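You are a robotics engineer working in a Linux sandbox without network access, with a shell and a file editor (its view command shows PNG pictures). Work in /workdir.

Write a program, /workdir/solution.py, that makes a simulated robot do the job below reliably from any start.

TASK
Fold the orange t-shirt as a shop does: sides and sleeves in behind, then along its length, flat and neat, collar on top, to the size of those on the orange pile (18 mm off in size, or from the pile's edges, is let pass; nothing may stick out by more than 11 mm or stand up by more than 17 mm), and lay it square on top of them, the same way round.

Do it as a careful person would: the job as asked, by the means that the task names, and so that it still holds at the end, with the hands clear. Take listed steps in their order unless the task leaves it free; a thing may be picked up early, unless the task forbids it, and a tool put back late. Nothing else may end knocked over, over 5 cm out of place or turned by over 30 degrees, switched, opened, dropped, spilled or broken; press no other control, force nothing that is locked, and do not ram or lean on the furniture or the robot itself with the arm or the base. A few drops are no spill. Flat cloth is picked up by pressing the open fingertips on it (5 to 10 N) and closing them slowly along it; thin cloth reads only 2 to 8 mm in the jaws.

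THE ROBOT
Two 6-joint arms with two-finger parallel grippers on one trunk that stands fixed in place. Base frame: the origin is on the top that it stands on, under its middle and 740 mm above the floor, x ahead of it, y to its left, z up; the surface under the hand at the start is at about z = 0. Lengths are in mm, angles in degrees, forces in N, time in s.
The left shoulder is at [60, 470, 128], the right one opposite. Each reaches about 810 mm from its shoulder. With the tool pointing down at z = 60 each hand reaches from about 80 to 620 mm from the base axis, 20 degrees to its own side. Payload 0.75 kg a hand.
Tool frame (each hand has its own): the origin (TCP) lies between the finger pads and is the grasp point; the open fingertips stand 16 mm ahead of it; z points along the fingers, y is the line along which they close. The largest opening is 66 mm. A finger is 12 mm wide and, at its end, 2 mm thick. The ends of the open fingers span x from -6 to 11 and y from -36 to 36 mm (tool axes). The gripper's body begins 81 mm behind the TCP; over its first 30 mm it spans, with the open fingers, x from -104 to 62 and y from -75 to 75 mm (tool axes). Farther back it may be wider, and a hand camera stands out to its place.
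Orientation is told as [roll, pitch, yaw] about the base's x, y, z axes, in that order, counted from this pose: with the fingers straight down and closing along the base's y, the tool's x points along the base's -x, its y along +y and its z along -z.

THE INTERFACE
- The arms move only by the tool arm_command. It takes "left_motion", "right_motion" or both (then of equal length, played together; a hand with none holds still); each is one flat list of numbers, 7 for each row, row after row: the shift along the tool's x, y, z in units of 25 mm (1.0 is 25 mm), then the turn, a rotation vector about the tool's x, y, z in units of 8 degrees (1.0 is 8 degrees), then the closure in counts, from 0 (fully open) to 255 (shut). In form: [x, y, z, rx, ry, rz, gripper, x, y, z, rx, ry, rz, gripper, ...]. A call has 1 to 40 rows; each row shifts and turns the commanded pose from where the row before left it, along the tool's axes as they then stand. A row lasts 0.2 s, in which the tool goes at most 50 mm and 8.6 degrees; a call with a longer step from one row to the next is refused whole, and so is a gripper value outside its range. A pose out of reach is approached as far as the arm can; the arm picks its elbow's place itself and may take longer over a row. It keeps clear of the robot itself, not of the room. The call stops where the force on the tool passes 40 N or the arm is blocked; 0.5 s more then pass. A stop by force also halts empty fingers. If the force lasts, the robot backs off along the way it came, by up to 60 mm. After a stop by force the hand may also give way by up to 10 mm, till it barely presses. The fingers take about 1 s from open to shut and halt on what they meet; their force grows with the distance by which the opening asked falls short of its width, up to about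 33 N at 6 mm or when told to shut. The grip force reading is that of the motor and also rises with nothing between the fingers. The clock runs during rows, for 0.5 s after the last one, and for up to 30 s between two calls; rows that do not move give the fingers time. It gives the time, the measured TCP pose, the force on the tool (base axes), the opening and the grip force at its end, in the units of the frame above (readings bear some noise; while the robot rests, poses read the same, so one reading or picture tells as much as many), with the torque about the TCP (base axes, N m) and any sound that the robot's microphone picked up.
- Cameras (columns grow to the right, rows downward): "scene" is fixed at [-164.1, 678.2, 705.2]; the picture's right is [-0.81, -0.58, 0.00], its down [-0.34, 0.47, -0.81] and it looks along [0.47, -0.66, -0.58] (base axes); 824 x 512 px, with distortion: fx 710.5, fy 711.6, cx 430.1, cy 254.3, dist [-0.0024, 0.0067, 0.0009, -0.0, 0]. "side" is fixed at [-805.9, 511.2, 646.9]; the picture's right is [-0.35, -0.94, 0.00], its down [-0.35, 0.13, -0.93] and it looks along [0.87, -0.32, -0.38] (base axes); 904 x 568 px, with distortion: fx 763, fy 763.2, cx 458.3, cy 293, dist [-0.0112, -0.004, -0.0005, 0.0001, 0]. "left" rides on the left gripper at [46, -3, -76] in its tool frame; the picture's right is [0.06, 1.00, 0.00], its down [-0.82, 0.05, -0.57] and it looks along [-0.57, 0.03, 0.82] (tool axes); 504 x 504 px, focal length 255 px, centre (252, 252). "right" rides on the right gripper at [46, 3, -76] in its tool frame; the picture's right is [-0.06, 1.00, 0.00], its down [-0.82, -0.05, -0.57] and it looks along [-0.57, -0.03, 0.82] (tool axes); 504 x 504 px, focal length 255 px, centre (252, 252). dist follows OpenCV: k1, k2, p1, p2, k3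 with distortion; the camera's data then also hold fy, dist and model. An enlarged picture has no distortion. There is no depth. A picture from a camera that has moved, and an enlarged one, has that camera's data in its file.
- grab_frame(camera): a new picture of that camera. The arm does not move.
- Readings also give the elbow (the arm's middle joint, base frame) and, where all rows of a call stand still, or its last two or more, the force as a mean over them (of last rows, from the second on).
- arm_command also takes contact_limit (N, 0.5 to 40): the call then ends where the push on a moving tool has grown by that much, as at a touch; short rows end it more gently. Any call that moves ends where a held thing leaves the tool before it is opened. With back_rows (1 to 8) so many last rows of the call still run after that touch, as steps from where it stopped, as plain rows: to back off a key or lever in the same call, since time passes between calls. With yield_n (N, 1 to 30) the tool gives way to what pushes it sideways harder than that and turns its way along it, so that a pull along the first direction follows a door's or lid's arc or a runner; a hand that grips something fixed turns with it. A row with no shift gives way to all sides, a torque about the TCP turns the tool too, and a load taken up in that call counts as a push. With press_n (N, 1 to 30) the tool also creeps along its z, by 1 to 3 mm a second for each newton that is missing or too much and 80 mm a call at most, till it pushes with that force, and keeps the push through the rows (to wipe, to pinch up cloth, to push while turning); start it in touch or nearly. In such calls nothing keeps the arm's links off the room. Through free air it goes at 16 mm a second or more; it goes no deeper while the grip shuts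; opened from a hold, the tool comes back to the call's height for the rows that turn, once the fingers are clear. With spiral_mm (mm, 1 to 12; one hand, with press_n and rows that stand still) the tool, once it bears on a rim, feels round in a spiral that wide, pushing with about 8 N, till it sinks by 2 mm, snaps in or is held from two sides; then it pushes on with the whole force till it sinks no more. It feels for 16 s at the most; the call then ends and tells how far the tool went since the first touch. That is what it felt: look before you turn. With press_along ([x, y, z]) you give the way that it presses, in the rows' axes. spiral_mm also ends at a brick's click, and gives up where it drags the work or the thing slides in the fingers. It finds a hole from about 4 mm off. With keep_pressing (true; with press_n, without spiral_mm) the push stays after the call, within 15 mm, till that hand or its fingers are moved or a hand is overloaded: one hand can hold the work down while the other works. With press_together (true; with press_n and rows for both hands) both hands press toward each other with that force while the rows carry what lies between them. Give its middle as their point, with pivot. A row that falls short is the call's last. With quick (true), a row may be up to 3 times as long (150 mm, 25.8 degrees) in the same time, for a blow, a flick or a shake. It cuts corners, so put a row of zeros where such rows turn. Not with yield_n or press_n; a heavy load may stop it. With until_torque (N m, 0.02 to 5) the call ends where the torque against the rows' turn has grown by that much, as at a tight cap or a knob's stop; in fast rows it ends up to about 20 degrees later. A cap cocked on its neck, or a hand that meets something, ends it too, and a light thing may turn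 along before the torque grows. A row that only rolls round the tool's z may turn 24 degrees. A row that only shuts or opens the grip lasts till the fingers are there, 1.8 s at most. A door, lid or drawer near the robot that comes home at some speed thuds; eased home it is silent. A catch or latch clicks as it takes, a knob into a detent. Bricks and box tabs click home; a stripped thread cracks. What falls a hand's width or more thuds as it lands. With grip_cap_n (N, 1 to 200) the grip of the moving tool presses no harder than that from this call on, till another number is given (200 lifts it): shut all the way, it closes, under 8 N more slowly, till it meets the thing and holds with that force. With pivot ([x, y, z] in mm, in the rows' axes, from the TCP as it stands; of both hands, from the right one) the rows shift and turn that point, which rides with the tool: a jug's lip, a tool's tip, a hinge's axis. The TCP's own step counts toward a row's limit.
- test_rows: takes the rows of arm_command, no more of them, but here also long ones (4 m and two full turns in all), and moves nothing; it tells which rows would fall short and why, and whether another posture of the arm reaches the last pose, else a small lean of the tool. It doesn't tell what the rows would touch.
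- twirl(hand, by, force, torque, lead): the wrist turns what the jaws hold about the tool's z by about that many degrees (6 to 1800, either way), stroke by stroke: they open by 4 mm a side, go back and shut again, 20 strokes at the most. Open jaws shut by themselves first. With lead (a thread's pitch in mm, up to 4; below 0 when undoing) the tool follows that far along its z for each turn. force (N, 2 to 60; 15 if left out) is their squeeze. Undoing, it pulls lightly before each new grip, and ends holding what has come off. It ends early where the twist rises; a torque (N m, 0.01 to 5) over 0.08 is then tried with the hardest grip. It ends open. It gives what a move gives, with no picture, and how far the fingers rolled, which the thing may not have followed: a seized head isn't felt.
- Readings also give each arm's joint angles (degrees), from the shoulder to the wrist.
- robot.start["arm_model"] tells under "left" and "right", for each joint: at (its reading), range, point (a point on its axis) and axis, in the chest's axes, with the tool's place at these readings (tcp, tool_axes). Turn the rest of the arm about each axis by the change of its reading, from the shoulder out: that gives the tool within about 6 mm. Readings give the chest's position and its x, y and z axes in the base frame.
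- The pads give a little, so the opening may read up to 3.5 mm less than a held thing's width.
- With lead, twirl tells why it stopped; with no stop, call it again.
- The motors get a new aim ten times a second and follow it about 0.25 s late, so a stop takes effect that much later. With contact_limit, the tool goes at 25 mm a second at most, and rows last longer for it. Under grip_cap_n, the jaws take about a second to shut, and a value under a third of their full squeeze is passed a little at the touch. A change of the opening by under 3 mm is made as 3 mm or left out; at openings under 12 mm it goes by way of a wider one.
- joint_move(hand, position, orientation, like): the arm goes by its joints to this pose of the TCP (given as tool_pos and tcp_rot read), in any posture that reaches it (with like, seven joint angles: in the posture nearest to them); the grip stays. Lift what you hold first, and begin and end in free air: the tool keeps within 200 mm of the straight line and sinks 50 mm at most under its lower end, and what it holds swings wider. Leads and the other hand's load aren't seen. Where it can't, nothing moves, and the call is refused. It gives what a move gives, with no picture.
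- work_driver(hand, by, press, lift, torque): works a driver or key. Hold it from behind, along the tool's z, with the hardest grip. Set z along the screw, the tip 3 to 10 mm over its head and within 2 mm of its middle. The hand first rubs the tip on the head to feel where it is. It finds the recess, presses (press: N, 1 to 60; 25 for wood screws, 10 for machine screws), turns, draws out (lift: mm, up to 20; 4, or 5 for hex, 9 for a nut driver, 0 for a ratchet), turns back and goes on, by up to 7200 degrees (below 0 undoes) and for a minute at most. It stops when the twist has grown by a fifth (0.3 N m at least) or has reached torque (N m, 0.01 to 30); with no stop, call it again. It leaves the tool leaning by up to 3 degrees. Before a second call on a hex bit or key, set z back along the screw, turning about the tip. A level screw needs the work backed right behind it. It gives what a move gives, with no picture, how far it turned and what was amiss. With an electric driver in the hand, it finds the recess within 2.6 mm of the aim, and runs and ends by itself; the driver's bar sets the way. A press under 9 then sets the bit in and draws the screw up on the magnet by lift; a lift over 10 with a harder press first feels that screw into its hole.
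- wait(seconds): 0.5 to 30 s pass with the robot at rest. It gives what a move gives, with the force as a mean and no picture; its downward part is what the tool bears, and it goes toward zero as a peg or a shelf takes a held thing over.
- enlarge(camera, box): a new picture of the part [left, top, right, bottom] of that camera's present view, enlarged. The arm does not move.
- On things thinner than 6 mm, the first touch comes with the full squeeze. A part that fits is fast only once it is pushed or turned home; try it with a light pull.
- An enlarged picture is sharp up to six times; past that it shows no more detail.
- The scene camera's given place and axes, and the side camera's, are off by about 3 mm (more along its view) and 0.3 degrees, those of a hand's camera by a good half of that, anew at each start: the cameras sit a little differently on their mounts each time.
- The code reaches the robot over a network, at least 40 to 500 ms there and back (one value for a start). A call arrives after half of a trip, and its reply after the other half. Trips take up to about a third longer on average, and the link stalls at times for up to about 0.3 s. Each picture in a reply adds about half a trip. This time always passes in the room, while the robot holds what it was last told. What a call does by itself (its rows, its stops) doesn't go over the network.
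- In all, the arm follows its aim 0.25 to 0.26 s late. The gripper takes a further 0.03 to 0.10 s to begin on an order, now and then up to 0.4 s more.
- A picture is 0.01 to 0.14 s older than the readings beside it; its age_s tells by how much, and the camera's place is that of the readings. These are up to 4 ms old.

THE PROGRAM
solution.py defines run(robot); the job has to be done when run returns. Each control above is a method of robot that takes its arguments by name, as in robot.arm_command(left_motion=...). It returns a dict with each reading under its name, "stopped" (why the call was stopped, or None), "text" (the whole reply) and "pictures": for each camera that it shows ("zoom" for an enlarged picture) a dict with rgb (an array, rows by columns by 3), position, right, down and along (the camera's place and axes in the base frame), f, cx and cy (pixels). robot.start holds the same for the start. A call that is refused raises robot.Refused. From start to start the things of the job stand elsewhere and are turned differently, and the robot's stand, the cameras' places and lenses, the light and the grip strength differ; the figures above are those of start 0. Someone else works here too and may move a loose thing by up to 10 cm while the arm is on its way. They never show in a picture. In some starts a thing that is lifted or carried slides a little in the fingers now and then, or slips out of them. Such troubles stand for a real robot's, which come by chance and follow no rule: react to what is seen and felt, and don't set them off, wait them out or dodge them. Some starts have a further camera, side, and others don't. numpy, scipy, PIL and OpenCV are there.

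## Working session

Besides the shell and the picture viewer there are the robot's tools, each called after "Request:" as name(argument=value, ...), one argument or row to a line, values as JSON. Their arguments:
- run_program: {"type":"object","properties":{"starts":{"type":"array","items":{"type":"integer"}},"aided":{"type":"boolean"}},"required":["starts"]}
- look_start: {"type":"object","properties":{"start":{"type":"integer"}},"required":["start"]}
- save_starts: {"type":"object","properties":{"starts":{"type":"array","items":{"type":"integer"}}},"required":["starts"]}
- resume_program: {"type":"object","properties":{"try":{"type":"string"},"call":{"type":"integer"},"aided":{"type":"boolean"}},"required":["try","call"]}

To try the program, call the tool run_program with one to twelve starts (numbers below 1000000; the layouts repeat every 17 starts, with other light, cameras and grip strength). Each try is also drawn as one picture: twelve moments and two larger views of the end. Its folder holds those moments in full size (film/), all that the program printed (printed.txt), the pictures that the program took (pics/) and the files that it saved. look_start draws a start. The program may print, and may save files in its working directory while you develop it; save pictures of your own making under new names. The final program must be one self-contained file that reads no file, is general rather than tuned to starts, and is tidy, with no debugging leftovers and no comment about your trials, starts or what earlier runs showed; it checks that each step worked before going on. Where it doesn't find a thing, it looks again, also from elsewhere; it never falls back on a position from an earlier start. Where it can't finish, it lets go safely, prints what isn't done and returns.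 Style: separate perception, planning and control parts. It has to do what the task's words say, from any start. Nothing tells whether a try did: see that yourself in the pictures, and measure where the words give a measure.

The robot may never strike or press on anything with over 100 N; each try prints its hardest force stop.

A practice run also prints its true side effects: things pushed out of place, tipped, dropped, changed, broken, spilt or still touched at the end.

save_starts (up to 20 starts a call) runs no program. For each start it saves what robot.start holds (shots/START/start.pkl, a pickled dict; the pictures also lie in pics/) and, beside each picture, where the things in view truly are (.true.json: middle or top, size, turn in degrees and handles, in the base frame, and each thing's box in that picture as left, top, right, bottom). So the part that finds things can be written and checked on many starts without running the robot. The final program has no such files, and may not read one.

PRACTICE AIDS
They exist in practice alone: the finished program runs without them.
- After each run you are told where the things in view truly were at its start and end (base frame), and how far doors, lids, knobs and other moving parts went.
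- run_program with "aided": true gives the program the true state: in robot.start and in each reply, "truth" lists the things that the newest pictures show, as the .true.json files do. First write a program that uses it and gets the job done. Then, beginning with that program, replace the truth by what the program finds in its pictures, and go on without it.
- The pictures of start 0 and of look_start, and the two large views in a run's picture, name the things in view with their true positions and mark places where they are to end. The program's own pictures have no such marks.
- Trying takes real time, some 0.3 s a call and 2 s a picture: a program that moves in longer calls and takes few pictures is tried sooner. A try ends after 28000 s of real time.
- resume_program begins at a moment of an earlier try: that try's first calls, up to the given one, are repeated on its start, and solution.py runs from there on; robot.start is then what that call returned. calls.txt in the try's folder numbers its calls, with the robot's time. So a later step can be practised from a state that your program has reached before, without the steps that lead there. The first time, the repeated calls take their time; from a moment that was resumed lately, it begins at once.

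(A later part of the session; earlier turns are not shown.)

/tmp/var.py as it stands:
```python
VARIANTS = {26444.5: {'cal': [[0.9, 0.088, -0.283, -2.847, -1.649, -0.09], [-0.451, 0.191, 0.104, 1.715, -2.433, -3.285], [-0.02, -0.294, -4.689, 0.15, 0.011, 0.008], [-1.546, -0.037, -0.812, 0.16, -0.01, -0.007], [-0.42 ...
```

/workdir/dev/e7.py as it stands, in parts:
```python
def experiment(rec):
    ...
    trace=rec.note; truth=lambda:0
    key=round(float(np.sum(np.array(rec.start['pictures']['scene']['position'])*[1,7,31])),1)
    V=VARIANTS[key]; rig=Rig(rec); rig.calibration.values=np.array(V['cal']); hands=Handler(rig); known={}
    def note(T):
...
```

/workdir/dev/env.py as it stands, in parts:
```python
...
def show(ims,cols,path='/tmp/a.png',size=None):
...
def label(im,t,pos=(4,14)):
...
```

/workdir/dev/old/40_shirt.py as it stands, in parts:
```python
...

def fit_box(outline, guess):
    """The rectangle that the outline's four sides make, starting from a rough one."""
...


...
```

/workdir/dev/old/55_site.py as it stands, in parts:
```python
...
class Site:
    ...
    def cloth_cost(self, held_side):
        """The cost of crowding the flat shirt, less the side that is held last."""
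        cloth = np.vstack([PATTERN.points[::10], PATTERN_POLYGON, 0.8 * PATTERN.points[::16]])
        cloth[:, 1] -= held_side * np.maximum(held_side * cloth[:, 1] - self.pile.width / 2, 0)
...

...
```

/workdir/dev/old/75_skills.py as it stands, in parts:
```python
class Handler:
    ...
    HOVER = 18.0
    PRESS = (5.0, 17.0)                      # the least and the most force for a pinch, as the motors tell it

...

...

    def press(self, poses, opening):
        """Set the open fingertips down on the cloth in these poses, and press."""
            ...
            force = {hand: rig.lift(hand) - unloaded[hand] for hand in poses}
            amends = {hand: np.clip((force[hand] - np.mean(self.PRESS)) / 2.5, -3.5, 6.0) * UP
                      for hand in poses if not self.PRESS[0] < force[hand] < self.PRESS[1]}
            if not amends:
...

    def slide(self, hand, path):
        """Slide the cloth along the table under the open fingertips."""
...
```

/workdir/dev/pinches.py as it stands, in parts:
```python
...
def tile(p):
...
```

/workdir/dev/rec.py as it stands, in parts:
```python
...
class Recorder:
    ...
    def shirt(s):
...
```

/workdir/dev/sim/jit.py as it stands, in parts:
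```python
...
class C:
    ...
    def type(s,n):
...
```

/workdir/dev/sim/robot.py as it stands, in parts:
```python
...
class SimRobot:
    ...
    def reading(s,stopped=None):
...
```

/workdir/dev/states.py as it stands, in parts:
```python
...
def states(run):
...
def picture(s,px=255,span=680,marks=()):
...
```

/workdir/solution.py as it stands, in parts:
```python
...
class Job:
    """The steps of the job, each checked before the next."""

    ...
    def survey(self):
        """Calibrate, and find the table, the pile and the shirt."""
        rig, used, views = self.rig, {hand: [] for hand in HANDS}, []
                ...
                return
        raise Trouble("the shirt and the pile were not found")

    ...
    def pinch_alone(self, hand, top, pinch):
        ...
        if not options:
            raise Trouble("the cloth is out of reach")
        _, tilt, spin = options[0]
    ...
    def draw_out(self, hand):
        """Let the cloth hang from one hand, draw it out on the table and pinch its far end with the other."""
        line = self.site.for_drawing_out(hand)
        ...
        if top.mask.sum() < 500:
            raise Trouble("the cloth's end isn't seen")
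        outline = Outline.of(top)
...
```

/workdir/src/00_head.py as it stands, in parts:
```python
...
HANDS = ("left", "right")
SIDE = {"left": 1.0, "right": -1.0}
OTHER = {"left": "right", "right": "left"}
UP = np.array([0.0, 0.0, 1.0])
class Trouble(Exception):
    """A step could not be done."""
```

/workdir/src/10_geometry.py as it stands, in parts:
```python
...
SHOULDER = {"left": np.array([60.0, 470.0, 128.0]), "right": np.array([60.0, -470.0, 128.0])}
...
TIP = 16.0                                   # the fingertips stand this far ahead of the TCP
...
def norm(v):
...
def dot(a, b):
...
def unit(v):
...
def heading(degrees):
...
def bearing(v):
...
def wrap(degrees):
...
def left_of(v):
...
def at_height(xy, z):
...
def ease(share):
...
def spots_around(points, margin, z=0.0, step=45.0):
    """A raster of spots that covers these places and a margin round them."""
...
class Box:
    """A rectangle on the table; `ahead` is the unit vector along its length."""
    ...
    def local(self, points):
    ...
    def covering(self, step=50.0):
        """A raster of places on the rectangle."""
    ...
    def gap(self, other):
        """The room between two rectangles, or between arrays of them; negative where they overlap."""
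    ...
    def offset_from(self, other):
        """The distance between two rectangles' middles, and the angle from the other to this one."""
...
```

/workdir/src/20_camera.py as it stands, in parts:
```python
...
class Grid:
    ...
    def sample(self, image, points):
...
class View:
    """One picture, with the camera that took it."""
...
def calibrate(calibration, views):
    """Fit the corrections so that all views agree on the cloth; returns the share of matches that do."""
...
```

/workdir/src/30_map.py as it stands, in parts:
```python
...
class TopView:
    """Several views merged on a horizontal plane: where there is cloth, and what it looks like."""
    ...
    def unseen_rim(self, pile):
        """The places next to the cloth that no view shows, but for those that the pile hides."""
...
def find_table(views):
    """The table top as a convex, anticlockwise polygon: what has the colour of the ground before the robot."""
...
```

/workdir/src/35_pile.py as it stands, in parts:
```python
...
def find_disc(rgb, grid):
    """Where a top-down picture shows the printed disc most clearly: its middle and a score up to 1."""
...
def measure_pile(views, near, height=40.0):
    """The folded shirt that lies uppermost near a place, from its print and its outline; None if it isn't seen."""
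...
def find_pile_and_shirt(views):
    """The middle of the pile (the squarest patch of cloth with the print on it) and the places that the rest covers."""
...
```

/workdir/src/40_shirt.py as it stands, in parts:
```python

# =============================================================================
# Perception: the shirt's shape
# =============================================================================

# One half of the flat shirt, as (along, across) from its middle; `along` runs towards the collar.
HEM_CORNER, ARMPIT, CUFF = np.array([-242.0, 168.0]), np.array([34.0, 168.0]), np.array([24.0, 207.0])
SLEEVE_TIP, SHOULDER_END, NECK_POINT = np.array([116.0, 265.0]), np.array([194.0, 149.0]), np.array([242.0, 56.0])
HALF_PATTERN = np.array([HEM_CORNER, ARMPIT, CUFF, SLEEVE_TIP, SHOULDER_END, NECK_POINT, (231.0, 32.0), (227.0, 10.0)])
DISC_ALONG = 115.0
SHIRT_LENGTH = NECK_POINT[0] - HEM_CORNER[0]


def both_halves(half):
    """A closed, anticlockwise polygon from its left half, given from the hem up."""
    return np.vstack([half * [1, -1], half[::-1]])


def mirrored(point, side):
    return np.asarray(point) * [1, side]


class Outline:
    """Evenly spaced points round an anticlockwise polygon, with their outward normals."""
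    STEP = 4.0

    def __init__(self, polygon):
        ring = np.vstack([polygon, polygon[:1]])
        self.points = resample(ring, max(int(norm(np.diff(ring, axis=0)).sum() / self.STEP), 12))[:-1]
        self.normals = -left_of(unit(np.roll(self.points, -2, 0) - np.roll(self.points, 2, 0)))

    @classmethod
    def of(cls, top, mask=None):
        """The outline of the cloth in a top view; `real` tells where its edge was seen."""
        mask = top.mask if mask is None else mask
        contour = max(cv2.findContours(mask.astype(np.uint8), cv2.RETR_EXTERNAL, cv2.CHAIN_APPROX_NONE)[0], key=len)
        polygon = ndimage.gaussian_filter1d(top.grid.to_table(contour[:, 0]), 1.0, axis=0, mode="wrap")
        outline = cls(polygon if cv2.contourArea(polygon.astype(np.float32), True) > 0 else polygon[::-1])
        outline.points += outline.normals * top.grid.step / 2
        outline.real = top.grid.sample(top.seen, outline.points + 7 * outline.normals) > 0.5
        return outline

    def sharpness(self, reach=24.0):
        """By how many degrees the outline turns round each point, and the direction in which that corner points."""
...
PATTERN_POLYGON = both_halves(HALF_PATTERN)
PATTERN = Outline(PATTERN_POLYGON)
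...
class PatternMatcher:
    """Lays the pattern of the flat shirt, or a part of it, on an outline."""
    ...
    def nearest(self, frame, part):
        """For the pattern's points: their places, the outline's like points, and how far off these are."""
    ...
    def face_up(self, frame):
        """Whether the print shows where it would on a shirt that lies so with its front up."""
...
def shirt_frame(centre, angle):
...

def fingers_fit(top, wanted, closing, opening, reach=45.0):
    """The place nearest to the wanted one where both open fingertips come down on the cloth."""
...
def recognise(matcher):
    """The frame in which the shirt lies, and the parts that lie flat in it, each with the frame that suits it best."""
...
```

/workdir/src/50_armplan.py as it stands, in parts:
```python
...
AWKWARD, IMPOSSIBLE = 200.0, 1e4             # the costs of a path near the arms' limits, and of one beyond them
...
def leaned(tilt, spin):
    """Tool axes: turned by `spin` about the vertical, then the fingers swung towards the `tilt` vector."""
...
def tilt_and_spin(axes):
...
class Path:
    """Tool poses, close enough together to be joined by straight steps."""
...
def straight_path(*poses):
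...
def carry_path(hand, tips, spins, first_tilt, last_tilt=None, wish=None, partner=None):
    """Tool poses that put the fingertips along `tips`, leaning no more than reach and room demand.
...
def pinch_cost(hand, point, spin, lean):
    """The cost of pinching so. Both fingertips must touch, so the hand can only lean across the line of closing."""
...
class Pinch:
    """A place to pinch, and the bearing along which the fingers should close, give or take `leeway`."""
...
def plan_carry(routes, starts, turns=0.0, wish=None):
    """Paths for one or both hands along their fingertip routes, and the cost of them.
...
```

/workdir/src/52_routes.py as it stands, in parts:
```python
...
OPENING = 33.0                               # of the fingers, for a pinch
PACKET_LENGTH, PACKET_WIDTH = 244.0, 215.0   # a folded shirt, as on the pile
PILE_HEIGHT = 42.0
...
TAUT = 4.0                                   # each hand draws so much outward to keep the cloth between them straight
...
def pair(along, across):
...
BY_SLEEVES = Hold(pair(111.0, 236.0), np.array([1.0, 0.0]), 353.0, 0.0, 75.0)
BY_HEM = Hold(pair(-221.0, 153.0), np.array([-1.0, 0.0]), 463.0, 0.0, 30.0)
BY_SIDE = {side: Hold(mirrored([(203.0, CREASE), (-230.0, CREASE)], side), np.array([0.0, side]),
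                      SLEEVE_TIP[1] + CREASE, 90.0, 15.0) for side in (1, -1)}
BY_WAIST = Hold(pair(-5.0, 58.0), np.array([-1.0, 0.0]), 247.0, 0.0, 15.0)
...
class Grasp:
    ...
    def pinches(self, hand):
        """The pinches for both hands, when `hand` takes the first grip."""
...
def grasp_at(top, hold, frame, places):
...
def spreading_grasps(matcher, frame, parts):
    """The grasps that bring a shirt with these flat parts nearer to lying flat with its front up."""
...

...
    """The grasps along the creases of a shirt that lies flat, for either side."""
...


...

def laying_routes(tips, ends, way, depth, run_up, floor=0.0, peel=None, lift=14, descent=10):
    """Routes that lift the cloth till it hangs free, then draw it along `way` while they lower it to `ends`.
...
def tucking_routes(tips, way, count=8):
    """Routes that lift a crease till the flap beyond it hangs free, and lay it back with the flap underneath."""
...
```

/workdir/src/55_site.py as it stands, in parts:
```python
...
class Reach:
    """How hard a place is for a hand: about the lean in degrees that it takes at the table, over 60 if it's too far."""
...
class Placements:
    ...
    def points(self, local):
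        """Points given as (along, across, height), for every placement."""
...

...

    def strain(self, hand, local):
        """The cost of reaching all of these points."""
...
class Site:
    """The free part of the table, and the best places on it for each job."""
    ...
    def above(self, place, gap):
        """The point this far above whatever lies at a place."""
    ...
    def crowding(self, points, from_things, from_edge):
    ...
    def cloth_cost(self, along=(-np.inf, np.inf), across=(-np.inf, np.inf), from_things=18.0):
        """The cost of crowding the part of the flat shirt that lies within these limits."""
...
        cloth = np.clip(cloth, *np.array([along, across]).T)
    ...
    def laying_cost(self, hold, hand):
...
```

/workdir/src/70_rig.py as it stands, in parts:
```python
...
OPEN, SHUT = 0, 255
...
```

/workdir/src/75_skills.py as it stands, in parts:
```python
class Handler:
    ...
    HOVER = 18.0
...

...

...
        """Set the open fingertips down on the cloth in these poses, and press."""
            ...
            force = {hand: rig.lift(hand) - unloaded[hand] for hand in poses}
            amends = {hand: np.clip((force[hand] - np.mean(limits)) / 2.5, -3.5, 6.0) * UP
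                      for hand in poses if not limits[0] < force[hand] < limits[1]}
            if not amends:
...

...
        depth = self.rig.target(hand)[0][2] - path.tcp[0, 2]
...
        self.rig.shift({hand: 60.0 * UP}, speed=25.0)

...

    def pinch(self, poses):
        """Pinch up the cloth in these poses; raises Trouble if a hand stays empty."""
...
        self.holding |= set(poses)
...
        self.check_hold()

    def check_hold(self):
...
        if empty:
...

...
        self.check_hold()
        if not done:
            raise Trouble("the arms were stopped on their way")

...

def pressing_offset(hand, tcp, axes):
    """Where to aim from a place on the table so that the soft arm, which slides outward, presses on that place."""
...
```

View /tmp/a.png

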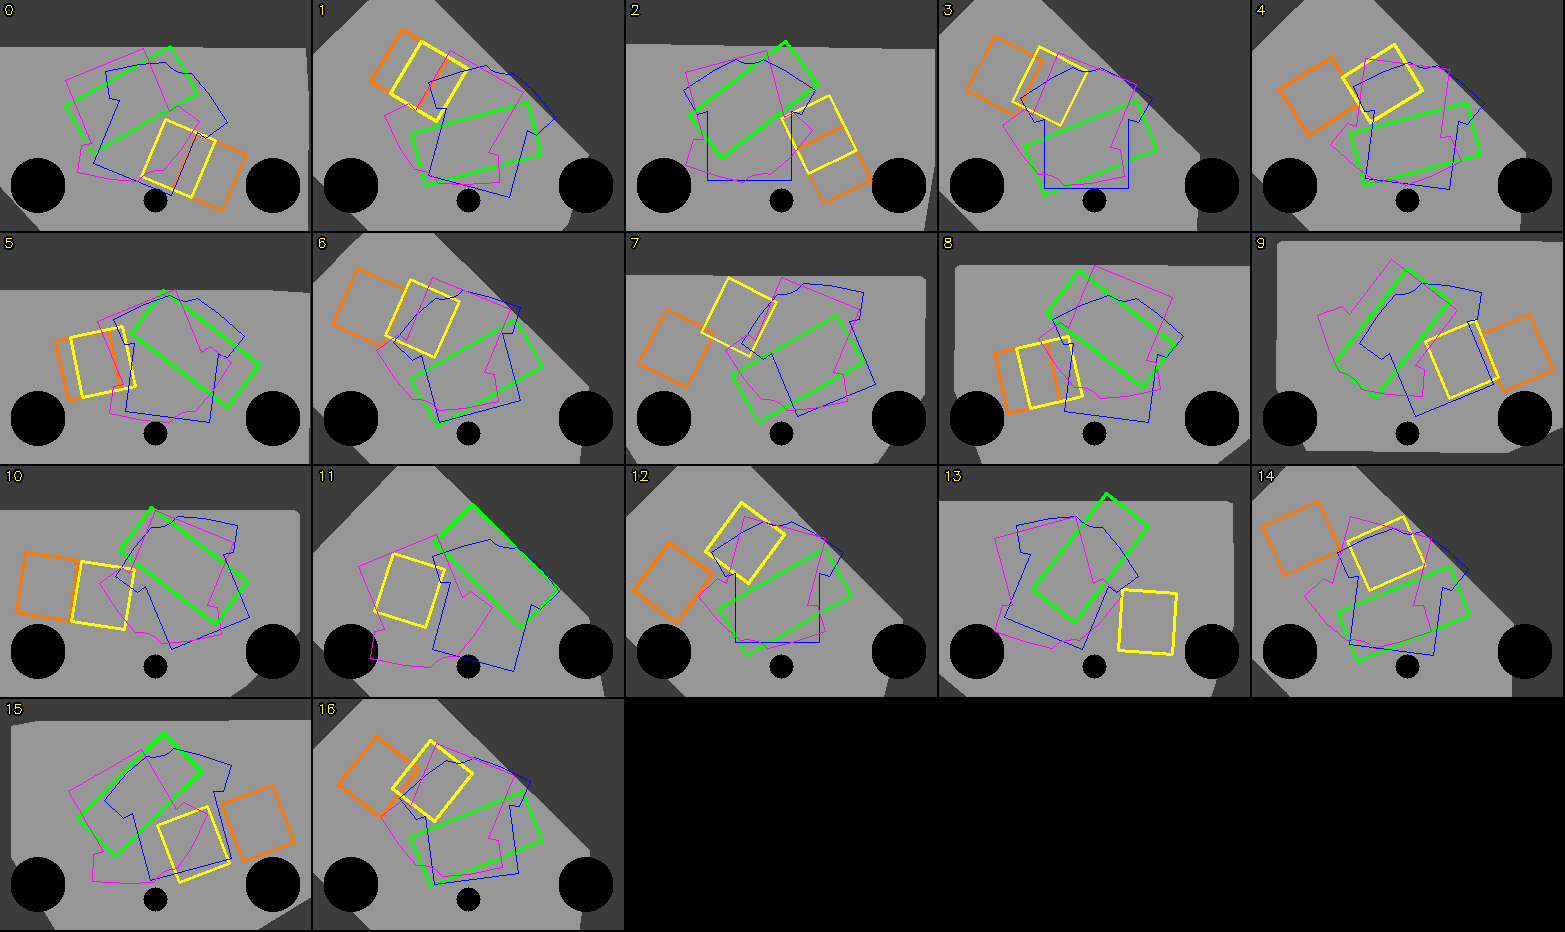

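```bash
cd /workdir; python3 - <<'E'
def sub(path,old,new,count=1):
    s=open(path).read(); assert old in s,(path,old[:60]); open(path,'w').write(s.replace(old,new,count))
sub('src/55_site.py','''cloth = np.vstack([PATTERN.points[::10], PATTERN_POLYGON, 0.8 * PATTERN.points[::16]])''','''cloth = np.vstack([PATTERN.points[::10], PATTERN_POLYGON, 0.7 * PATTERN.points[::16], 0.3 * PATTERN.points[::48]])''')
s=open('dev/old/40_shirt.py').read()
fit=s[s.index('def fit_box('):s.index('def fingers_fit(')]
open('src/45_folded.py','w').write('''

# =============================================================================
# Perception: the shirt while it is being folded
# =============================================================================

def straight_edge(outline, frame, side):
    """The line that the outline follows along one side of a frame: offset, slope, and how far it strays; None if unseen."""
    along, across = (frame.local(outline.points) * [1, side]).T
    on_edge = outline.real & (side * outline.normals @ left_of(frame.ahead) > 0.7) & (along > -215) & (along < 190) & (across > 30)
    if on_edge.sum() < 50:
        return None
    along, across, weight = along[on_edge], across[on_edge], np.ones(on_edge.sum())
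    for _ in range(5):
        slope, offset = np.polyfit(along, across, 1, w=weight)
        misses = across - offset - slope * along
        weight = 1 / np.sqrt(1 + (misses / 3.0) ** 2)
    return offset, slope, np.percentile(np.abs(misses), 97)


def cloth_ends(top, frame, across):
    """How far along a frame the cloth begins and ends, at this distance from its middle line."""
    along = np.arange(-320.0, 321.0)
    covered = top.grid.sample(top.mask, frame.point(along[:, None], across + np.linspace(-10.0, 10.0, 5))).mean(1) > 0.5
    return along[covered][[0, -1]] if covered.any() else np.zeros(2)


def centred(top, strip):
    """The strip, with the length and the middle that the cloth has from its hem to its neck points."""
    hem, neck = np.mean([cloth_ends(top, strip, side * NECK_POINT[1]) for side in (1, -1)], 0) + [0.0, 3.0]
    return replace(strip, centre=strip.point((hem + neck) / 2, 0.0), length=neck - hem)


def print_offset(top, frame):
    """How far the printed disc is from where it belongs in a frame, in the frame's axes; None if it isn't seen whole."""
    near = norm(top.grid.points() - frame.point(DISC_ALONG, 0.0)) < 130.0
    disc, score = find_disc(top.rgb * near[..., None], top.grid)
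    return frame.local(disc) - [DISC_ALONG, 0.0] if score > 0.5 else None


def measure_half_folded(top, expected, side, width):
    """The strip of this width that begins at the crease of a shirt with one side folded in; None if that fold is amiss."""
    crease = straight_edge(Outline.of(top), expected, side)
    if crease is None:
        return None
    offset, slope, strays = crease
    angle = bearing(expected.ahead) + side * np.degrees(np.arctan(slope))
    strip = centred(top, Box(expected.point(0.0, side * (offset - width / 2)), heading(angle), SHIRT_LENGTH, width))
    disc = print_offset(top, strip)
    hem, shoulder = cloth_ends(top, strip, -side * width / 2)
    trace("half", offset, np.degrees(slope), strays, strip.length, disc, hem, shoulder)
    if disc is None or norm(disc) > V['disc_tol'] or strays > V['stray_tol'] or abs(strip.length - SHIRT_LENGTH) > 35.0 or shoulder - hem < 415.0:
        return None
    return strip


def measure_strip(top, expected):
    """The strip that is left with both sides folded in; None if it isn't straight, even and of the right size."""
    outline = Outline.of(top)
    edges = [straight_edge(outline, expected, side) for side in (1, -1)]
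    if None in edges:
        return None
    (left, left_slope, left_strays), (right, right_slope, right_strays) = edges
    angle = bearing(expected.ahead) + np.degrees(np.arctan((left_slope - right_slope) / 2))
    strip = centred(top, Box(expected.point(0.0, (left - right) / 2), heading(angle), SHIRT_LENGTH, left + right))
    taper = abs(left_slope + right_slope) * SHIRT_LENGTH / 2
    disc = print_offset(top, strip)
    trace("strip", strip.length, strip.width, taper, left_strays, right_strays, disc)
    if (disc is None or norm(disc) > V['disc_tol'] or max(left_strays, right_strays) > V['stray_tol']
            or abs(strip.length - SHIRT_LENGTH) > 35.0 or abs(strip.width - expected.width) + taper > V['width_tol']):
        return None
    return strip
''')
sub('src/52_routes.py','''def laying_routes(''','''def second_side_grasp(top, strip, side):
    """The grasp along the crease that is still to be made on this side of a strip."""
    hold = BY_SIDE[side]
    across = side * (strip.width / 2 - V['second_allow'])
    hem, shoulder = cloth_ends(top, strip, across)
    return grasp_at(top, hold, strip, strip.point([shoulder - V['shoulder_in'], hem + V['hem_in']], [across, across]))


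def waist_grasp(top, strip):
    return grasp_at(top, BY_WAIST, strip, strip.point(*pair(V['waist'], V['waist_w']).T))


def laying_routes(''')
sub('src/52_routes.py','''    """The grasps along the creases of a shirt that lies flat, for either side."""
    grasps = []
    for hold in BY_SIDE.values():
        shoulder, hem = hold.grips
        places = parts["collar"].point(*shoulder), parts["hem"].point(*hem)
        grasps.append(grasp_at(matcher.top, hold, shirt_frame(places[0], bearing(places[0] - places[1])), places))
    return grasps
''','''    """The grasps along the creases of a shirt that lies flat, for either side."""
    collar, hem = parts["collar"].point(NECK_POINT[0], 0.0), parts["hem"].point(HEM_CORNER[0], 0.0)
    strip = Box((collar + hem) / 2, unit(collar - hem), SHIRT_LENGTH, PACKET_WIDTH)
    return strip, [side_grasp(top, strip, side, V['first_allow']) for side in (1, -1)]
''')
sub('src/52_routes.py','def first_side_grasps(matcher, parts):','def first_side_grasps(top, parts):')
sub('src/52_routes.py','''def second_side_grasp(top, strip, side):''','''def side_grasp(top, strip, side, allowance):''')
sub('src/52_routes.py',"V['second_allow'])","allowance)")
E
cat > src/57_moves.py <<'E'


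# =============================================================================
# Planning: whole moves
# =============================================================================

def end_lean(way, degrees, count, over=7):
    """The tilts wished for along a route at whose end the fingers point back along the cloth."""
    return -np.outer(ease((np.arange(count) - (count - 1.0 - over)) / (over - 1.0)), degrees * way)


def plan_grasp(grasp, hand, routes, turns, wish):
    return plan_carry(routes, {who: pinch.options(who) for who, pinch in grasp.pinches(hand).items()}, turns, wish)


def plan_lay(grasp, hand, middle, ahead, kind, floor=0.0, peels=(None,)):
    """Paths that take the shirt up and draw it out till the hands are either side of `middle`; None if the arms can't."""
    hold, axes = grasp.hold, np.array([ahead, left_of(ahead)])
    arm = unit(hold.grips[0] - hold.grips[1]) @ axes * (norm(grasp.points[0] - grasp.points[1]) / 2 + V[kind + '_taut'])
    ends = {hand: at_height(middle + arm, floor + V[kind + '_z']), OTHER[hand]: at_height(middle - arm, floor + V[kind + '_z'])}
    for run_up, peel in itertools.product((V[kind + '_run'], 15.0), peels):
        routes, turns = laying_routes(grasp.tips(hand), ends, hold.way @ axes, hold.depth, run_up, floor, peel)
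        paths, cost = plan_grasp(grasp, hand, routes, turns, end_lean(hold.way @ axes, V[kind + '_lean'], len(turns)))
        trace("lay plan", kind, run_up, cost, turns[-1])
        if cost < AWKWARD:
            return paths
    return None


def plan_lay_in_frame(grasp, hand, goal):
    kind = 'sleeve' if grasp.hold is BY_SLEEVES else 'hem' if grasp.hold is BY_HEM else 'side'
    return plan_lay(grasp, hand, goal.point(*grasp.hold.grips.mean(0) - 6.0 * grasp.hold.way), goal.ahead, kind)


def plan_tuck(grasp, hand, strip):
    """Paths that fold a side in where the shirt lies; None if the arms can't."""
    way = grasp.hold.way @ strip.axes()
    routes = tucking_routes(grasp.tips(hand), way)
    paths, cost = plan_grasp(grasp, hand, routes, 0.0, end_lean(way, V['side_lean'], len(routes[hand])))
    trace("tuck plan", cost)
    return paths if cost < AWKWARD else None


def plan_stacking(grasp, hand, strip, pile):
    """Paths that lift the strip by its waist and lay it, doubled, on the pile; None if the arms can't."""
    middle = pile.point(-PACKET_LENGTH / 2 + V['waist_end'], 0.0)
    peels = [part * BY_WAIST.depth * strip.ahead for part in (V['peel'], 0.4, 0.0)]
    return plan_lay(grasp, hand, middle, pile.ahead, 'waist', PILE_HEIGHT, peels)


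def sliding_path(tips, spins, leans):
    axes = leaned(heading(spins) * leans[:, None], spins)
    return Path(tips - TIP * axes[..., 2], axes)


def plan_drag(pile, goal, count=13):
    """The hand and the path that slide the pile to the goal under the open fingertips; None if there is no way."""
    shift, leans, best = goal.centre - pile.centre, np.arange(-45.0, 46.0, 3.75), (np.inf,)
    for hand, grip, spin in itertools.product(HANDS, np.mgrid[-70:71:35.0, -60:61:30.0].reshape(2, -1).T, np.arange(0.0, 360.0, 22.5)):
        tips = at_height(np.linspace(0.0, shift, count) + pile.point(*grip), PILE_HEIGHT - 1.0)
        costs = pinch_cost(hand, tips[:, None], np.full((count, len(leans)), spin), np.tile(leans, (count, 1)))
        lead = grip @ pile.axes() - 25.0 * unit(shift)
        cost = costs.min(1).max() + (dot(lead, unit(shift)) / 50.0) ** 2 + (dot(lead, left_of(unit(shift))) / 25.0) ** 2
        if cost < best[0]:
            lean = ndimage.gaussian_filter1d(leans[costs.argmin(1)], 1.0, mode="nearest")
            best = cost, hand, sliding_path(tips, np.full(count, spin), lean)
    trace("drag plan", best[0], pile.local(goal.centre))
    return best[1:] or None


PUSH_HEIGHT, PUSH_GAP = 9.0, 30.0            # the fingertips come down to this height, this far from the pile's side


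def pushing_track(pile, goal, way, count=17):
    """For a push on the side that faces away from `way`: the fingertips' places and bearings, and the pile's places."""
    run = dot(goal.centre - pile.centre, way)
    aside = np.clip(dot(goal.centre - pile.centre, left_of(way)), -0.2 * run, 0.2 * run)
    twist = np.clip(goal.offset_from(pile)[1], -0.3 * run, 0.3 * run)
    half = np.abs(pile.axes() @ way) @ [pile.length, pile.width] / 2
    off_middle = np.clip(-86.0 ** 2 * np.radians(twist) / run - half * aside / run, -50.0, 50.0)
    share = np.linspace(0.0, 1.0, count)
    centres, ways = pile.centre + np.outer(share, run * way + aside * left_of(way)), heading(bearing(way) + share * twist)
    tips = centres - (half + 6.0) * ways + off_middle * left_of(ways)
    return np.vstack([tips[0] - PUSH_GAP * way, tips]), bearing(np.vstack([way, ways])), np.vstack([centres[0], centres])


def plan_push(site, pile, goal):
    """The hand and the path of the push at the pile's foot that brings it nearest to the goal; None if there is none."""
    best = (np.inf,)
    for way in np.vstack([pile.axes(), -pile.axes()]):
        if dot(goal.centre - pile.centre, way) < 12.0:
            continue
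        tips, ways, centres = pushing_track(pile, goal, way)
        rims = centres[:, None] + pile.covering(25.0) - pile.centre
        room = np.minimum(site.grid.sample(site.to_stand, rims), site.grid.sample(site.to_edge, rims) + 25.0).min(1)
        for hand, flip, lean in itertools.product(HANDS, (1, -1), (22.0, 30.0, 40.0, 50.0)):
            spins, leans = ways + 90.0 * (1 - flip), np.full(len(ways), flip * lean)
            costs = pinch_cost(hand, at_height(tips, 0.0), spins, leans) - (lean / 25.0) ** 2
            count = np.argmax(np.r_[(costs > 5.0) | (room < min(room[0], 3.0)), True])
            left = norm(goal.centre - centres[count - 1])
            cost = left / 12.0 + costs[:count].max(initial=0.0) + abs(lean - 28.0) / 15.0
            if count > 2 and left < norm(goal.centre - pile.centre) - 6.0 and cost < best[0]:
                best = cost, hand, sliding_path(at_height(tips, PUSH_HEIGHT)[:count], spins[:count], leans[:count]), centres[count - 1]
    trace("push plan", best[0], *best[1:2], pile.local(goal.centre), *[pile.local(c) for c in best[3:]])
    return best[1:] or None
E
python3 - <<'E'
s=open('/workdir/src/75_skills.py').read()
a=s.index('    def slide(self'); b=s.index('def pressing_offset')
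s=s[:a]+'''    def drag(self, hand, path):
        """Slide the pile along under the open fingertips."""
        self.press({hand: (path.tcp[0], path.axes[0])}, FULL_OPENING, self.FIRM_PRESS)
        depth = self.rig.target(hand)[0][2] - path.tcp[0, 2]
        self.rig.follow({hand: Path(path.tcp + depth * UP, path.axes)}, speed=24.0, turning=6.0, press_n=8.0)
        trace("dragged", self.aim_error(hand, (path.tcp[-1], path.axes[-1])), self.rig.lift(hand))
        self.rig.shift({hand: 60.0 * UP}, speed=25.0)

    def push(self, hand, path):
        """Push the pile along by its foot, with the open fingertips just above the table."""
        rig, start = self.rig, (path.tcp[0], path.axes[0])
        rig.travel({hand: (start[0] + 85.0 * UP, start[1]), OTHER[hand]: parked(OTHER[hand])}, closure={hand: OPEN})
        rig.follow({hand: straight_path(rig.target(hand), (start[0] + 6.0 * UP, start[1]))}, speed=25.0)
        sag = (self.aim_error(hand, start) + 6.0 * UP) * UP
        rig.follow({hand: straight_path(rig.target(hand)) + Path(path.tcp + sag, path.axes)}, speed=22.0, turning=6.0)
        trace("pushed", sag, self.aim_error(hand, (path.tcp[-1], path.axes[-1])))
        tcp, axes = rig.target(hand)
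        back = tcp - 22.0 * unit(axes[:, 2] * [1, 1, 0]) + 10.0 * UP
        rig.follow({hand: straight_path((tcp, axes), (back, axes), (back + 85.0 * UP, axes))}, speed=25.0)

    def pinch(self, poses):
        """Pinch up the cloth in these poses; raises Trouble if a hand stays empty."""
        force = self.press(poses, OPENING, self.PINCH_PRESS)
        self.rig.fingers({hand: SHUT for hand in poses})
        self.holding |= set(poses)
        trace("pinched", *[x for h in poses for x in (h, self.aim_error(h, poses[h]), self.rig.gap(h), tilt_and_spin(poses[h][1])[0], force[h])])
        self.check_hold()

    def check_hold(self):
        empty = {hand for hand in self.holding if self.rig.gap(hand) < 0.8}
        if empty:
            raise Trouble("the %s hand holds no cloth" % min(empty))

    def carry(self, paths, speed=40.0):
        done = self.rig.follow(paths, speed=speed)
        self.check_hold()
        if not done:
            raise Trouble("the arms were stopped on their way")

    def lay(self, paths, kind, way):
        """Pinch the cloth at the start of these paths, carry it along them and let it go at their end."""
        self.pinch({hand: (path.tcp[0], path.axes[0]) for hand, path in paths.items()})
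        self.carry(paths, V[kind + '_speed'])
        if kind in ('side', 'waist'):
            self.rig.shift({hand: self.aim_error(hand, (path.tcp[-1], path.axes[-1])) - V[kind + '_sink'] * UP for hand, path in paths.items()},
                           speed=10.0, rest=1)
        trace("placed", *[x for h, p in paths.items() for x in (h, self.rig.tip(h), self.aim_error(h, (p.tcp[-1], p.axes[-1])), tilt_and_spin(p.axes[-1])[0], self.rig.lift(h))])
        self.let_go(stroke=way * V[kind + '_stroke'], opening=V[kind + '_open'])

    def let_go(self, hands=None, stroke=np.zeros(2), opening=OPENING + 3.0):
        """Open the fingers, draw them off the cloth along a vector, and rise."""
        hands = list(self.holding if hands is None else hands)
        if hands:
            self.rig.fingers({hand: closure_for(opening) for hand in hands}, rows=3)
            self.holding -= set(hands)
            paths = {}
            for hand in hands:
                tip, ((_, tilt, spin),) = self.start_of(hand)
                route = tip + at_height(np.outer([0.0, 0.5, 1.0, 1.0, 1.0], stroke), np.array([0.0, 1.0, 3.0, 35.0, 70.0]))
                paths[hand] = carry_path(hand, route, spin, tilt, wish=tilt)[0]
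            self.rig.follow(paths, speed=25.0)

    def put_down(self, place):
        """Lower whatever the hands still hold towards a free place, and let it go."""
        for hand in sorted(self.holding, key=self.rig.gap):
            tip, ((_, tilt, spin),) = self.start_of(hand)
            if tip[2] > 110.0 and self.rig.gap(hand) >= 0.8:
                end = at_height(place + [0.0, SIDE[hand] * 110.0], 70.0)
                self.rig.follow({hand: carry_path(hand, np.linspace(tip, end, 15), spin, tilt)[0]}, speed=35.0)
            self.let_go([hand])
            if tip[2] > 110.0:
                self.rig.travel({hand: parked(hand)})


'''+s[b:]
s=s.replace('''    PRESS = (5.0, 17.0)                      # the least and the most force for a pinch, as the motors tell it''','''    PINCH_PRESS, FIRM_PRESS = (5.0, 17.0), (8.0, 18.0)       # the least and the most force, as the motors tell it''')
s=s.replace('def press(self, poses, opening):','def press(self, poses, opening, limits):').replace('np.mean(self.PRESS)','np.mean(limits)').replace('self.PRESS[0] < force[hand] < self.PRESS[1]','limits[0] < force[hand] < limits[1]')
open('/workdir/src/75_skills.py','w').write(s)
E
cat > src/80_job.py <<'E'


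# =============================================================================
# The job
# =============================================================================

WHOLE_TABLE = at_height(np.mgrid[-20:800:80, -600:601:80].reshape(2, -1).T, 0.0)
MIDDLE = np.array([330.0, 0.0])              # of the table that both hands reach


class Job:
    """The steps of the job, each checked before the next."""

    def __init__(self, robot):
        self.rig = Rig(robot)
        self.hands = Handler(self.rig)
        self.reach = Reach()
        self.random = np.random.default_rng(1)
        self.pile = self.home = self.site = self.top = None
        self.missed = []                     # places where a pinch caught nothing

    # ----- looking -----

    def survey(self):
        """Calibrate, and find the table, the pile and the shirt."""
        rig, used, views = self.rig, {hand: [] for hand in HANDS}, []
        fixed = [View(name, picture, rig.calibration) for name, picture in rig.robot.start["pictures"].items() if name not in HANDS]
        for _ in range(3):
            views += self.hands.look_at(WHOLE_TABLE, 3, used=used)
            found = find_pile_and_shirt(views)
            if found is None:
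                continue
            close = self.hands.look_at(np.vstack([spots_around(found[1], 20.0, 30.0, 30.0), spots_around([found[0]], 150.0, 35.0)]),
                                       3, used=used)
            views += close
            agreement = calibrate(rig.calibration, views[-14:] + fixed)
            trace("calib", 100 * agreement); rig.robot.extra['cal'] = rig.calibration.values
            found = find_pile_and_shirt(views[-12:])
            pile = measure_pile(views[-12:], found[0]) if found and agreement > 0.5 else None
            if pile is not None:
                self.pile = self.home = replace(pile, length=PACKET_LENGTH, width=PACKET_WIDTH)
                self.site = Site(find_table(views), self.pile, self.reach)
                self.top = TopView(close, pile=self.pile)
                trace("pile", pile.centre, bearing(pile.ahead), pile.length, pile.width, pile.height); rig.robot.extra['pile'] = vars(self.pile)
                return
        raise Trouble("the shirt and the pile were not found")

    def inspect(self, places, tag, z=3.0):
        """Look at the shirt, which should be at these places, till all its outline is seen."""
        used = {hand: [] for hand in HANDS}
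        views = self.hands.look_at(spots_around(places, 70.0, 0.0, 55.0), 2, used=used)
        for _ in range(3):
            self.top = TopView(views, z=z, pile=self.pile)
            unseen = self.top.unseen_rim(self.pile) if self.top.mask.sum() > 2000 else WHOLE_TABLE
            if len(unseen) < 40:
                break
            views += self.hands.look_at(spots_around(unseen, 130.0), 1, used=used)
        trace("inspect", tag, len(views)); truth()
        if self.top.mask.sum() < 2000:
            raise Trouble("the shirt isn't seen")

    def locate_pile(self, near, height=40.0, rounds=2):
        """Look at the pile, which should be near a place; returns it as measured."""
        used, views = {hand: [] for hand in HANDS}, []
        for margin in (150.0, 200.0, 280.0):
            views += self.hands.look_at(spots_around([near], margin, height), rounds, used=used)
            pile = measure_pile(views, near, height)
            if pile is not None:
                self.pile = replace(pile, length=PACKET_LENGTH, width=PACKET_WIDTH)
                trace("pileat", pile.centre, bearing(pile.ahead), pile.length, pile.width, pile.height, len(views)); truth()
                return pile
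        raise Trouble("the pile isn't seen")

    def recover(self, trouble, places):
        """Put down what is held after a step has failed, and look at the shirt anew."""
        trace("trouble", trouble)
        tips = [self.rig.tip(hand) for hand in self.hands.holding]
        self.missed += [self.rig.tip(hand) for hand in self.hands.holding if self.rig.gap(hand) < 0.8 and self.rig.tip(hand)[2] < 30.0]
        self.hands.put_down(MIDDLE)
        self.inspect(places if all(tip[2] < 60.0 for tip in tips) else spots_around([MIDDLE], 250.0), "trouble")

    def cloth_places(self):
        return self.top.grid.points()[self.top.mask][::150]

    def doubt(self, points):
        """A cost for pinching again where a pinch has caught nothing."""
        return 12.0 * sum(norm(points - place).min() < 35.0 for place in self.missed)

    # ----- spreading -----

    def tip_pinch(self, top, place, pointing):
        closing = bearing(pointing) + 90.0
        return Pinch(fingers_fit(top, place - 14.0 * pointing, closing, OPENING), closing, 90.0)

    def pinch_alone(self, hand, top, pinch):
        options = pinch.options(hand)
        if not options:
            raise Trouble("the cloth is out of reach")
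        _, tilt, spin = options[0]
        point = fingers_fit(top, pinch.point[:2], spin + 90.0, OPENING, 24.0)
        axes = leaned(tilt, spin)
        self.hands.pinch({hand: (point - TIP * axes[:, 2], axes)})

    def pinch_a_corner(self):
        """Pinch a corner of the heap that stands well out; returns the hand that has it."""
        outline = Outline.of(self.top)
        sharp, pointing = outline.sharpness()
        score = 0.5 * sharp + norm(outline.points - outline.points.mean(0)) - 1000 * ~outline.real
        options = []
        for k in np.nonzero(score == ndimage.maximum_filter1d(score, 15, mode="wrap"))[0]:
            pinch = self.tip_pinch(self.top, outline.points[k], pointing[k])
            cost = 15 * self.site.crowding(pinch.point[None], 45.0, 25.0) + 10 * self.doubt(pinch.point[None]) + self.random.uniform(0, 25)
            options += [(score[k] - cost - 6 * pinch.cost(hand), hand, pinch) for hand in HANDS]
        _, hand, pinch = max(options, key=lambda option: option[0])
        self.pinch_alone(hand, self.top, pinch)
        return hand

    def draw_out(self, hand):
        """Let the cloth hang from one hand, draw it out on the table and pinch its far end with the other."""
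        line = self.site.for_drawing_out(hand)
        tip, start = self.hands.start_of(hand)
        end = at_height(line.point(490.0, 0.0), 75.0)
        routes, _ = laying_routes({hand: tip}, {hand: end}, line.ahead, 555.0, run_up=-65.0)
        turns = ease(np.linspace(0, 1.6, len(routes[hand]))) * wrap(bearing(end - SHOULDER[hand]) - start[0][2]) * 0.7
        paths, cost = plan_carry(routes, {hand: start}, turns)
        trace("draw", hand, line.centre, bearing(line.ahead), cost)
        self.hands.carry(paths, speed=48.0)
        other = OTHER[hand]
        views = self.hands.look_at(spots_around(line.point(np.arange(0, 200, 40.0), 0.0), 90.0), hands=[other])
        top = TopView(views, pile=self.pile); trace("tail", len(views)); truth()
        if top.mask.sum() < 500:
            raise Trouble("the cloth's end isn't seen")
        outline = Outline.of(top)
        sharp, pointing = outline.sharpness()
        k = (norm(outline.points - self.rig.tip(hand)[:2]) + 0.15 * sharp - 1000 * ~outline.real).argmax()
        self.pinch_alone(other, top, self.tip_pinch(top, outline.points[k], pointing[k]))
        return norm(self.rig.tip("left") - self.rig.tip("right"))

    def shake_out(self):
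        """Find two far corners of the cloth by letting it hang, and lay it out by them."""
        hand = self.pinch_a_corner()
        span = self.draw_out(hand)
        for count in range(3):
            trace("span", span)
            if span > (V['span0'] if count == 0 else V['span1']):
                break
            self.hands.let_go([hand])
            self.rig.travel({hand: parked(hand)})
            hand = OTHER[hand]
            span = self.draw_out(hand)
        tips, starts = ({hand: self.hands.start_of(hand)[k] for hand in HANDS} for k in (0, 1))
        frame = self.site.for_shaking_out(span)
        across = left_of(frame.ahead) * np.sign(frame.ahead[0]) * (span / 2 + TAUT)
        ends = {hand: self.site.above(frame.centre + SIDE[hand] * across, 10.0) for hand in HANDS}
        routes, turns = laying_routes(tips, ends, frame.ahead, 360.0, 25.0)
        paths, cost = plan_carry(routes, starts, turns)
        trace("shake", span, frame.centre, bearing(frame.ahead), cost)
        self.hands.carry(paths, speed=45.0)
        self.hands.let_go()
        self.inspect(np.vstack([frame.point(-depth, np.linspace(-1, 1, 9) * (span / 2 - 0.4 * depth)) for depth in (0, 100, 200, 300)]), "shake")

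    def lay_out(self, grasps, tried):
        """Lay the shirt out by the best of these grasps that hasn't been tried too often; returns its hold, or None."""
        options = []
        for grasp, hand in itertools.product(grasps, HANDS):
            goal, cost = self.site.placements.best(self.site.laying_cost(grasp.hold, hand))
            cost += self.site.grasp_cost(grasp, hand) + self.doubt(grasp.points) + 45.0 * (grasp.hold is BY_SLEEVES)
            if tried.count(grasp.hold) < (3 if grasp.hold is BY_HEM else 2):
                options.append((cost, grasp, hand, goal))
        trace("options", [(round(min(o[0], 999)), o[1].hold is BY_HEM, o[2][0]) for o in options])
        for cost, grasp, hand, goal in sorted(options, key=lambda option: option[0])[:4]:
            paths = plan_lay_in_frame(grasp, hand, goal) if cost < 120.0 else None
            if paths:
                kind = 'hem' if grasp.hold is BY_HEM else 'sleeve'
                trace("lay", kind, hand, grasp.points, goal.centre, bearing(goal.ahead))
                tried.append(grasp.hold)
                self.hands.lay(paths, kind, grasp.hold.way @ goal.axes())
                self.inspect(goal.point(*np.vstack([PATTERN.points[::10], 0.5 * PATTERN.points[::20]]).T), kind)
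                return True
        return False

    # ----- folding -----

    def fold_first_side(self, parts):
        """Fold one side of the flat shirt in behind; returns the strip to expect and that side, or None if the arms can't."""
        site, options = self.site, []
        strip, grasps = first_side_grasps(self.top, parts)
        for grasp, hand in itertools.product(grasps, HANDS):
            cost = site.grasp_cost(grasp, hand) + self.doubt(grasp.points)
            goal, laying = site.placements.best(site.laying_cost(grasp.hold, hand))
            options.append((cost + laying + V['relay'], grasp, hand, replace(goal, width=strip.width)))
            options.append((cost + site.tucking_cost(grasp.hold, hand)[site.placements.nearest(strip)], grasp, hand, strip))
        trace("first options", [(round(min(o[0], 999)), int(o[1].hold.way[1]), o[2][0], o[3] is strip) for o in options])
        for cost, grasp, hand, goal in sorted(options, key=lambda option: option[0])[:3]:
            if cost < 80.0:
                paths = plan_tuck(grasp, hand, strip) if goal is strip else plan_lay_in_frame(grasp, hand, goal)
                if paths:
                    trace("first", goal is strip, hand, grasp.hold.way[1], grasp.points, goal.centre, bearing(goal.ahead))
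                    self.hands.lay(paths, 'side', grasp.hold.way @ goal.axes())
                    self.inspect(goal.point(*PATTERN.points[::10].T), "first", 6.0)
                    return goal, int(grasp.hold.way[1])
        return None

    def fold_second_side(self, expected, done):
        """Fold the other side in behind, parallel to the first; returns the strip, or None if a fold is amiss."""
        for _ in range(3):
            strip = measure_half_folded(self.top, expected, done, PACKET_WIDTH)
            if strip is None:
                return None
            grasp = side_grasp(self.top, strip, -done, V['second_allow'])
            hands = sorted(HANDS, key=lambda hand: self.site.grasp_cost(grasp, hand))
            paths = plan_tuck(grasp, hands[0], strip) or plan_tuck(grasp, hands[1], strip)
            if paths is None:
                return None
            try:
                trace("second", hands[0], grasp.points, strip.centre, bearing(strip.ahead))
                self.hands.lay(paths, 'side', grasp.hold.way @ strip.axes())
            except Trouble as trouble:
                self.recover(trouble, strip.point(*PATTERN.points[::10].T))
                continue
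            self.inspect(strip.covering(), "strip", 9.0)
            return measure_strip(self.top, strip)
        return None

    def make_strip(self):
        """Spread the shirt and fold both its sides in behind; returns the strip that is left."""
        tried = []
        while self.rig.reading["time_s"] < V['time']:
            try:
                matcher = PatternMatcher(self.top)
                frame, parts = recognise(matcher)
                flat = {"collar", "hem"} <= set(parts) and matcher.face_up(frame)
                trace("parts", sorted(map(str, parts)), parts and matcher.face_up(frame))
                folded = self.fold_first_side(parts) if flat and tried.count(None) < 3 else None
                if folded:
                    tried.append(None)
                    strip = self.fold_second_side(*folded)
                    if strip is not None:
                        return strip
                elif not self.lay_out(spreading_grasps(matcher, frame, parts), tried):
                    tried = []
                    self.shake_out()
            except Trouble as trouble:
                self.recover(trouble, self.cloth_places())
        raise Trouble("the shirt could not be spread and folded")

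    # ----- stacking -----

    def fetch_pile(self, strip):
        """Slide the pile to where both hands reach over it."""
        self.locate_pile(self.pile.centre)
        if self.pile.offset_from(self.home)[0] > 45.0:
            self.home = self.pile
        site = Site(self.site.table, self.pile, self.reach)
        goal = site.staging(replace(strip, length=strip.length + 20.0, width=strip.width + 20.0))
        for _ in range(3):
            plan = plan_drag(self.pile, goal) if self.pile.offset_from(goal)[0] > 25.0 else None
            if plan is None:
                return
            self.hands.drag(*plan)
            self.locate_pile(goal.centre)

    def return_pile(self):
        """Push the pile back to where it was."""
        for _ in range(8):
            distance, angle = self.pile.offset_from(self.home)
            plan = plan_push(self.site, self.pile, self.home) if distance > 22.0 else None
            if plan is None:
                break
            self.hands.push(*plan[:2])
            self.locate_pile(plan[2], 62.0, 1)
        distance, angle = self.pile.offset_from(self.home)
        trace("home", distance, angle)

    def stack(self, strip):
        """Fold the strip along its length as it is laid on the pile."""
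        grasp = waist_grasp(self.top, strip)
        paths = plan_stacking(grasp, self.site.on_left, strip, self.pile)
        if paths is None:
            raise Trouble("the hands can't carry the shirt to the pile")
        trace("stack", grasp.points, strip.centre, bearing(strip.ahead), self.pile.centre, bearing(self.pile.ahead))
        self.hands.lay(paths, 'waist', -self.pile.ahead)
        before = self.pile
        seen = self.locate_pile(self.pile.centre, 62.0)
        trace("stacked", before.local(seen.centre), seen.offset_from(before)[1], seen.length, seen.width, seen.height)

    def run(self):
        self.survey()
        strip = self.make_strip()
        self.fetch_pile(strip)
        self.stack(strip)
        self.return_pile()
        self.rig.travel({hand: parked(hand) for hand in HANDS})
E
python3 - <<'E'
def sub(path,old,new,count=1):
    s=open(path).read(); assert old in s,(path,old[:60]); open(path,'w').write(s.replace(old,new,count))
sub('/workdir/src/55_site.py','''    def strain(self, hand, local):''','''    def nearest(self, frame):
        return (norm(self.centre - frame.centre) + 200.0 * norm(self.ahead - frame.ahead)).argmin()

    def strain(self, hand, local):''')
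E
cat > dev/e6.py <<'E'

BASE=dict(time=420.,span0=505.,span1=472.,clear=30.,relay=3.,disc_tol=45.,stray_tol=25.,width_tol=50.,first_allow=9.,second_allow=9.,shoulder_in=17.,hem_in=12.,
          tuck_in=160.,tuck_up=165.,tuck_out=0.,waist=-5.,waist_w=58.,waist_end=15.,peel=0.8,
          sleeve_taut=4.,sleeve_z=12.,sleeve_run=60.,sleeve_lean=0.,sleeve_speed=45.,sleeve_stroke=0.,sleeve_open=36.,
          hem_taut=4.,hem_z=12.,hem_run=60.,hem_lean=30.,hem_speed=45.,hem_stroke=20.,hem_open=30.,
          side_taut=4.,side_z=14.,side_run=45.,side_lean=0.,side_speed=40.,side_stroke=0.,side_open=30.,side_sink=0.,
          waist_taut=2.,waist_z=22.,waist_run=40.,waist_lean=0.,waist_speed=36.,waist_stroke=0.,waist_open=30.,waist_sink=0.)
def experiment(rec):
    global trace, truth, V
    trace=rec.note
    def truth():
        for t in rec.truth or []:
            if t['name']=='orange t-shirt': rec.note('truth',np.array(t['own_corners']+[t['neck']]),100*t['lies_open'],t['top_z'])
            elif t['name'].startswith('folded'): rec.note('ptruth',np.array(t['centre']),t['yaw']+90)
    key=round(float(np.sum(np.array(rec.start['pictures']['scene']['position'])*[1,7,31])),1)
    V={**BASE,**VARIANTS.get(key,{})}; trace(VARIANTS.get(key))
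    job=Job(rec)
    try: job.run()
    except Trouble as t: trace('gave up',t); print('gave up',t); job.hands.put_down(MIDDLE)
E
cat > /tmp/v.py <<'E'
exec(open('/workdir/dev/states.py').read()); exec(open('/workdir/dev/e6.py').read()); V=BASE
import multiprocessing as mp
S=[s for p in ('012*',) for r in sorted(glob.glob('/workdir/runs/'+p)) if os.path.exists(r+'/log.pkl') for s in states(r.split('/')[-1]) if s['tag'] in('shake','lay')]
def go(k):
    s=S[k]; m=PatternMatcher(s['top']); frame,parts=recognise(m); marks=[]
    G=spreading_grasps(m,frame,parts) if parts else []
    for g in G[:2]:
        for p in g.points: marks.append((p[:2],(0,255,255) if g.hold is BY_HEM else (255,255,255)))
    if parts: marks.append((frame.point(*PATTERN_POLYGON.T),(80,80,255)))
    return label(picture(s,170,720,marks),' '.join(n[0] if type(n)==str else 's' for n in parts)+(' UP' if parts and m.face_up(frame) else ''),(4,165))
with mp.get_context('fork').Pool(2) as p: show(p.map(go,range(len(S))),9)
E
time python3 /tmp/v.py
```

```text
real	0m20.705s
user	0m38.392s
sys	0m0.780s
```

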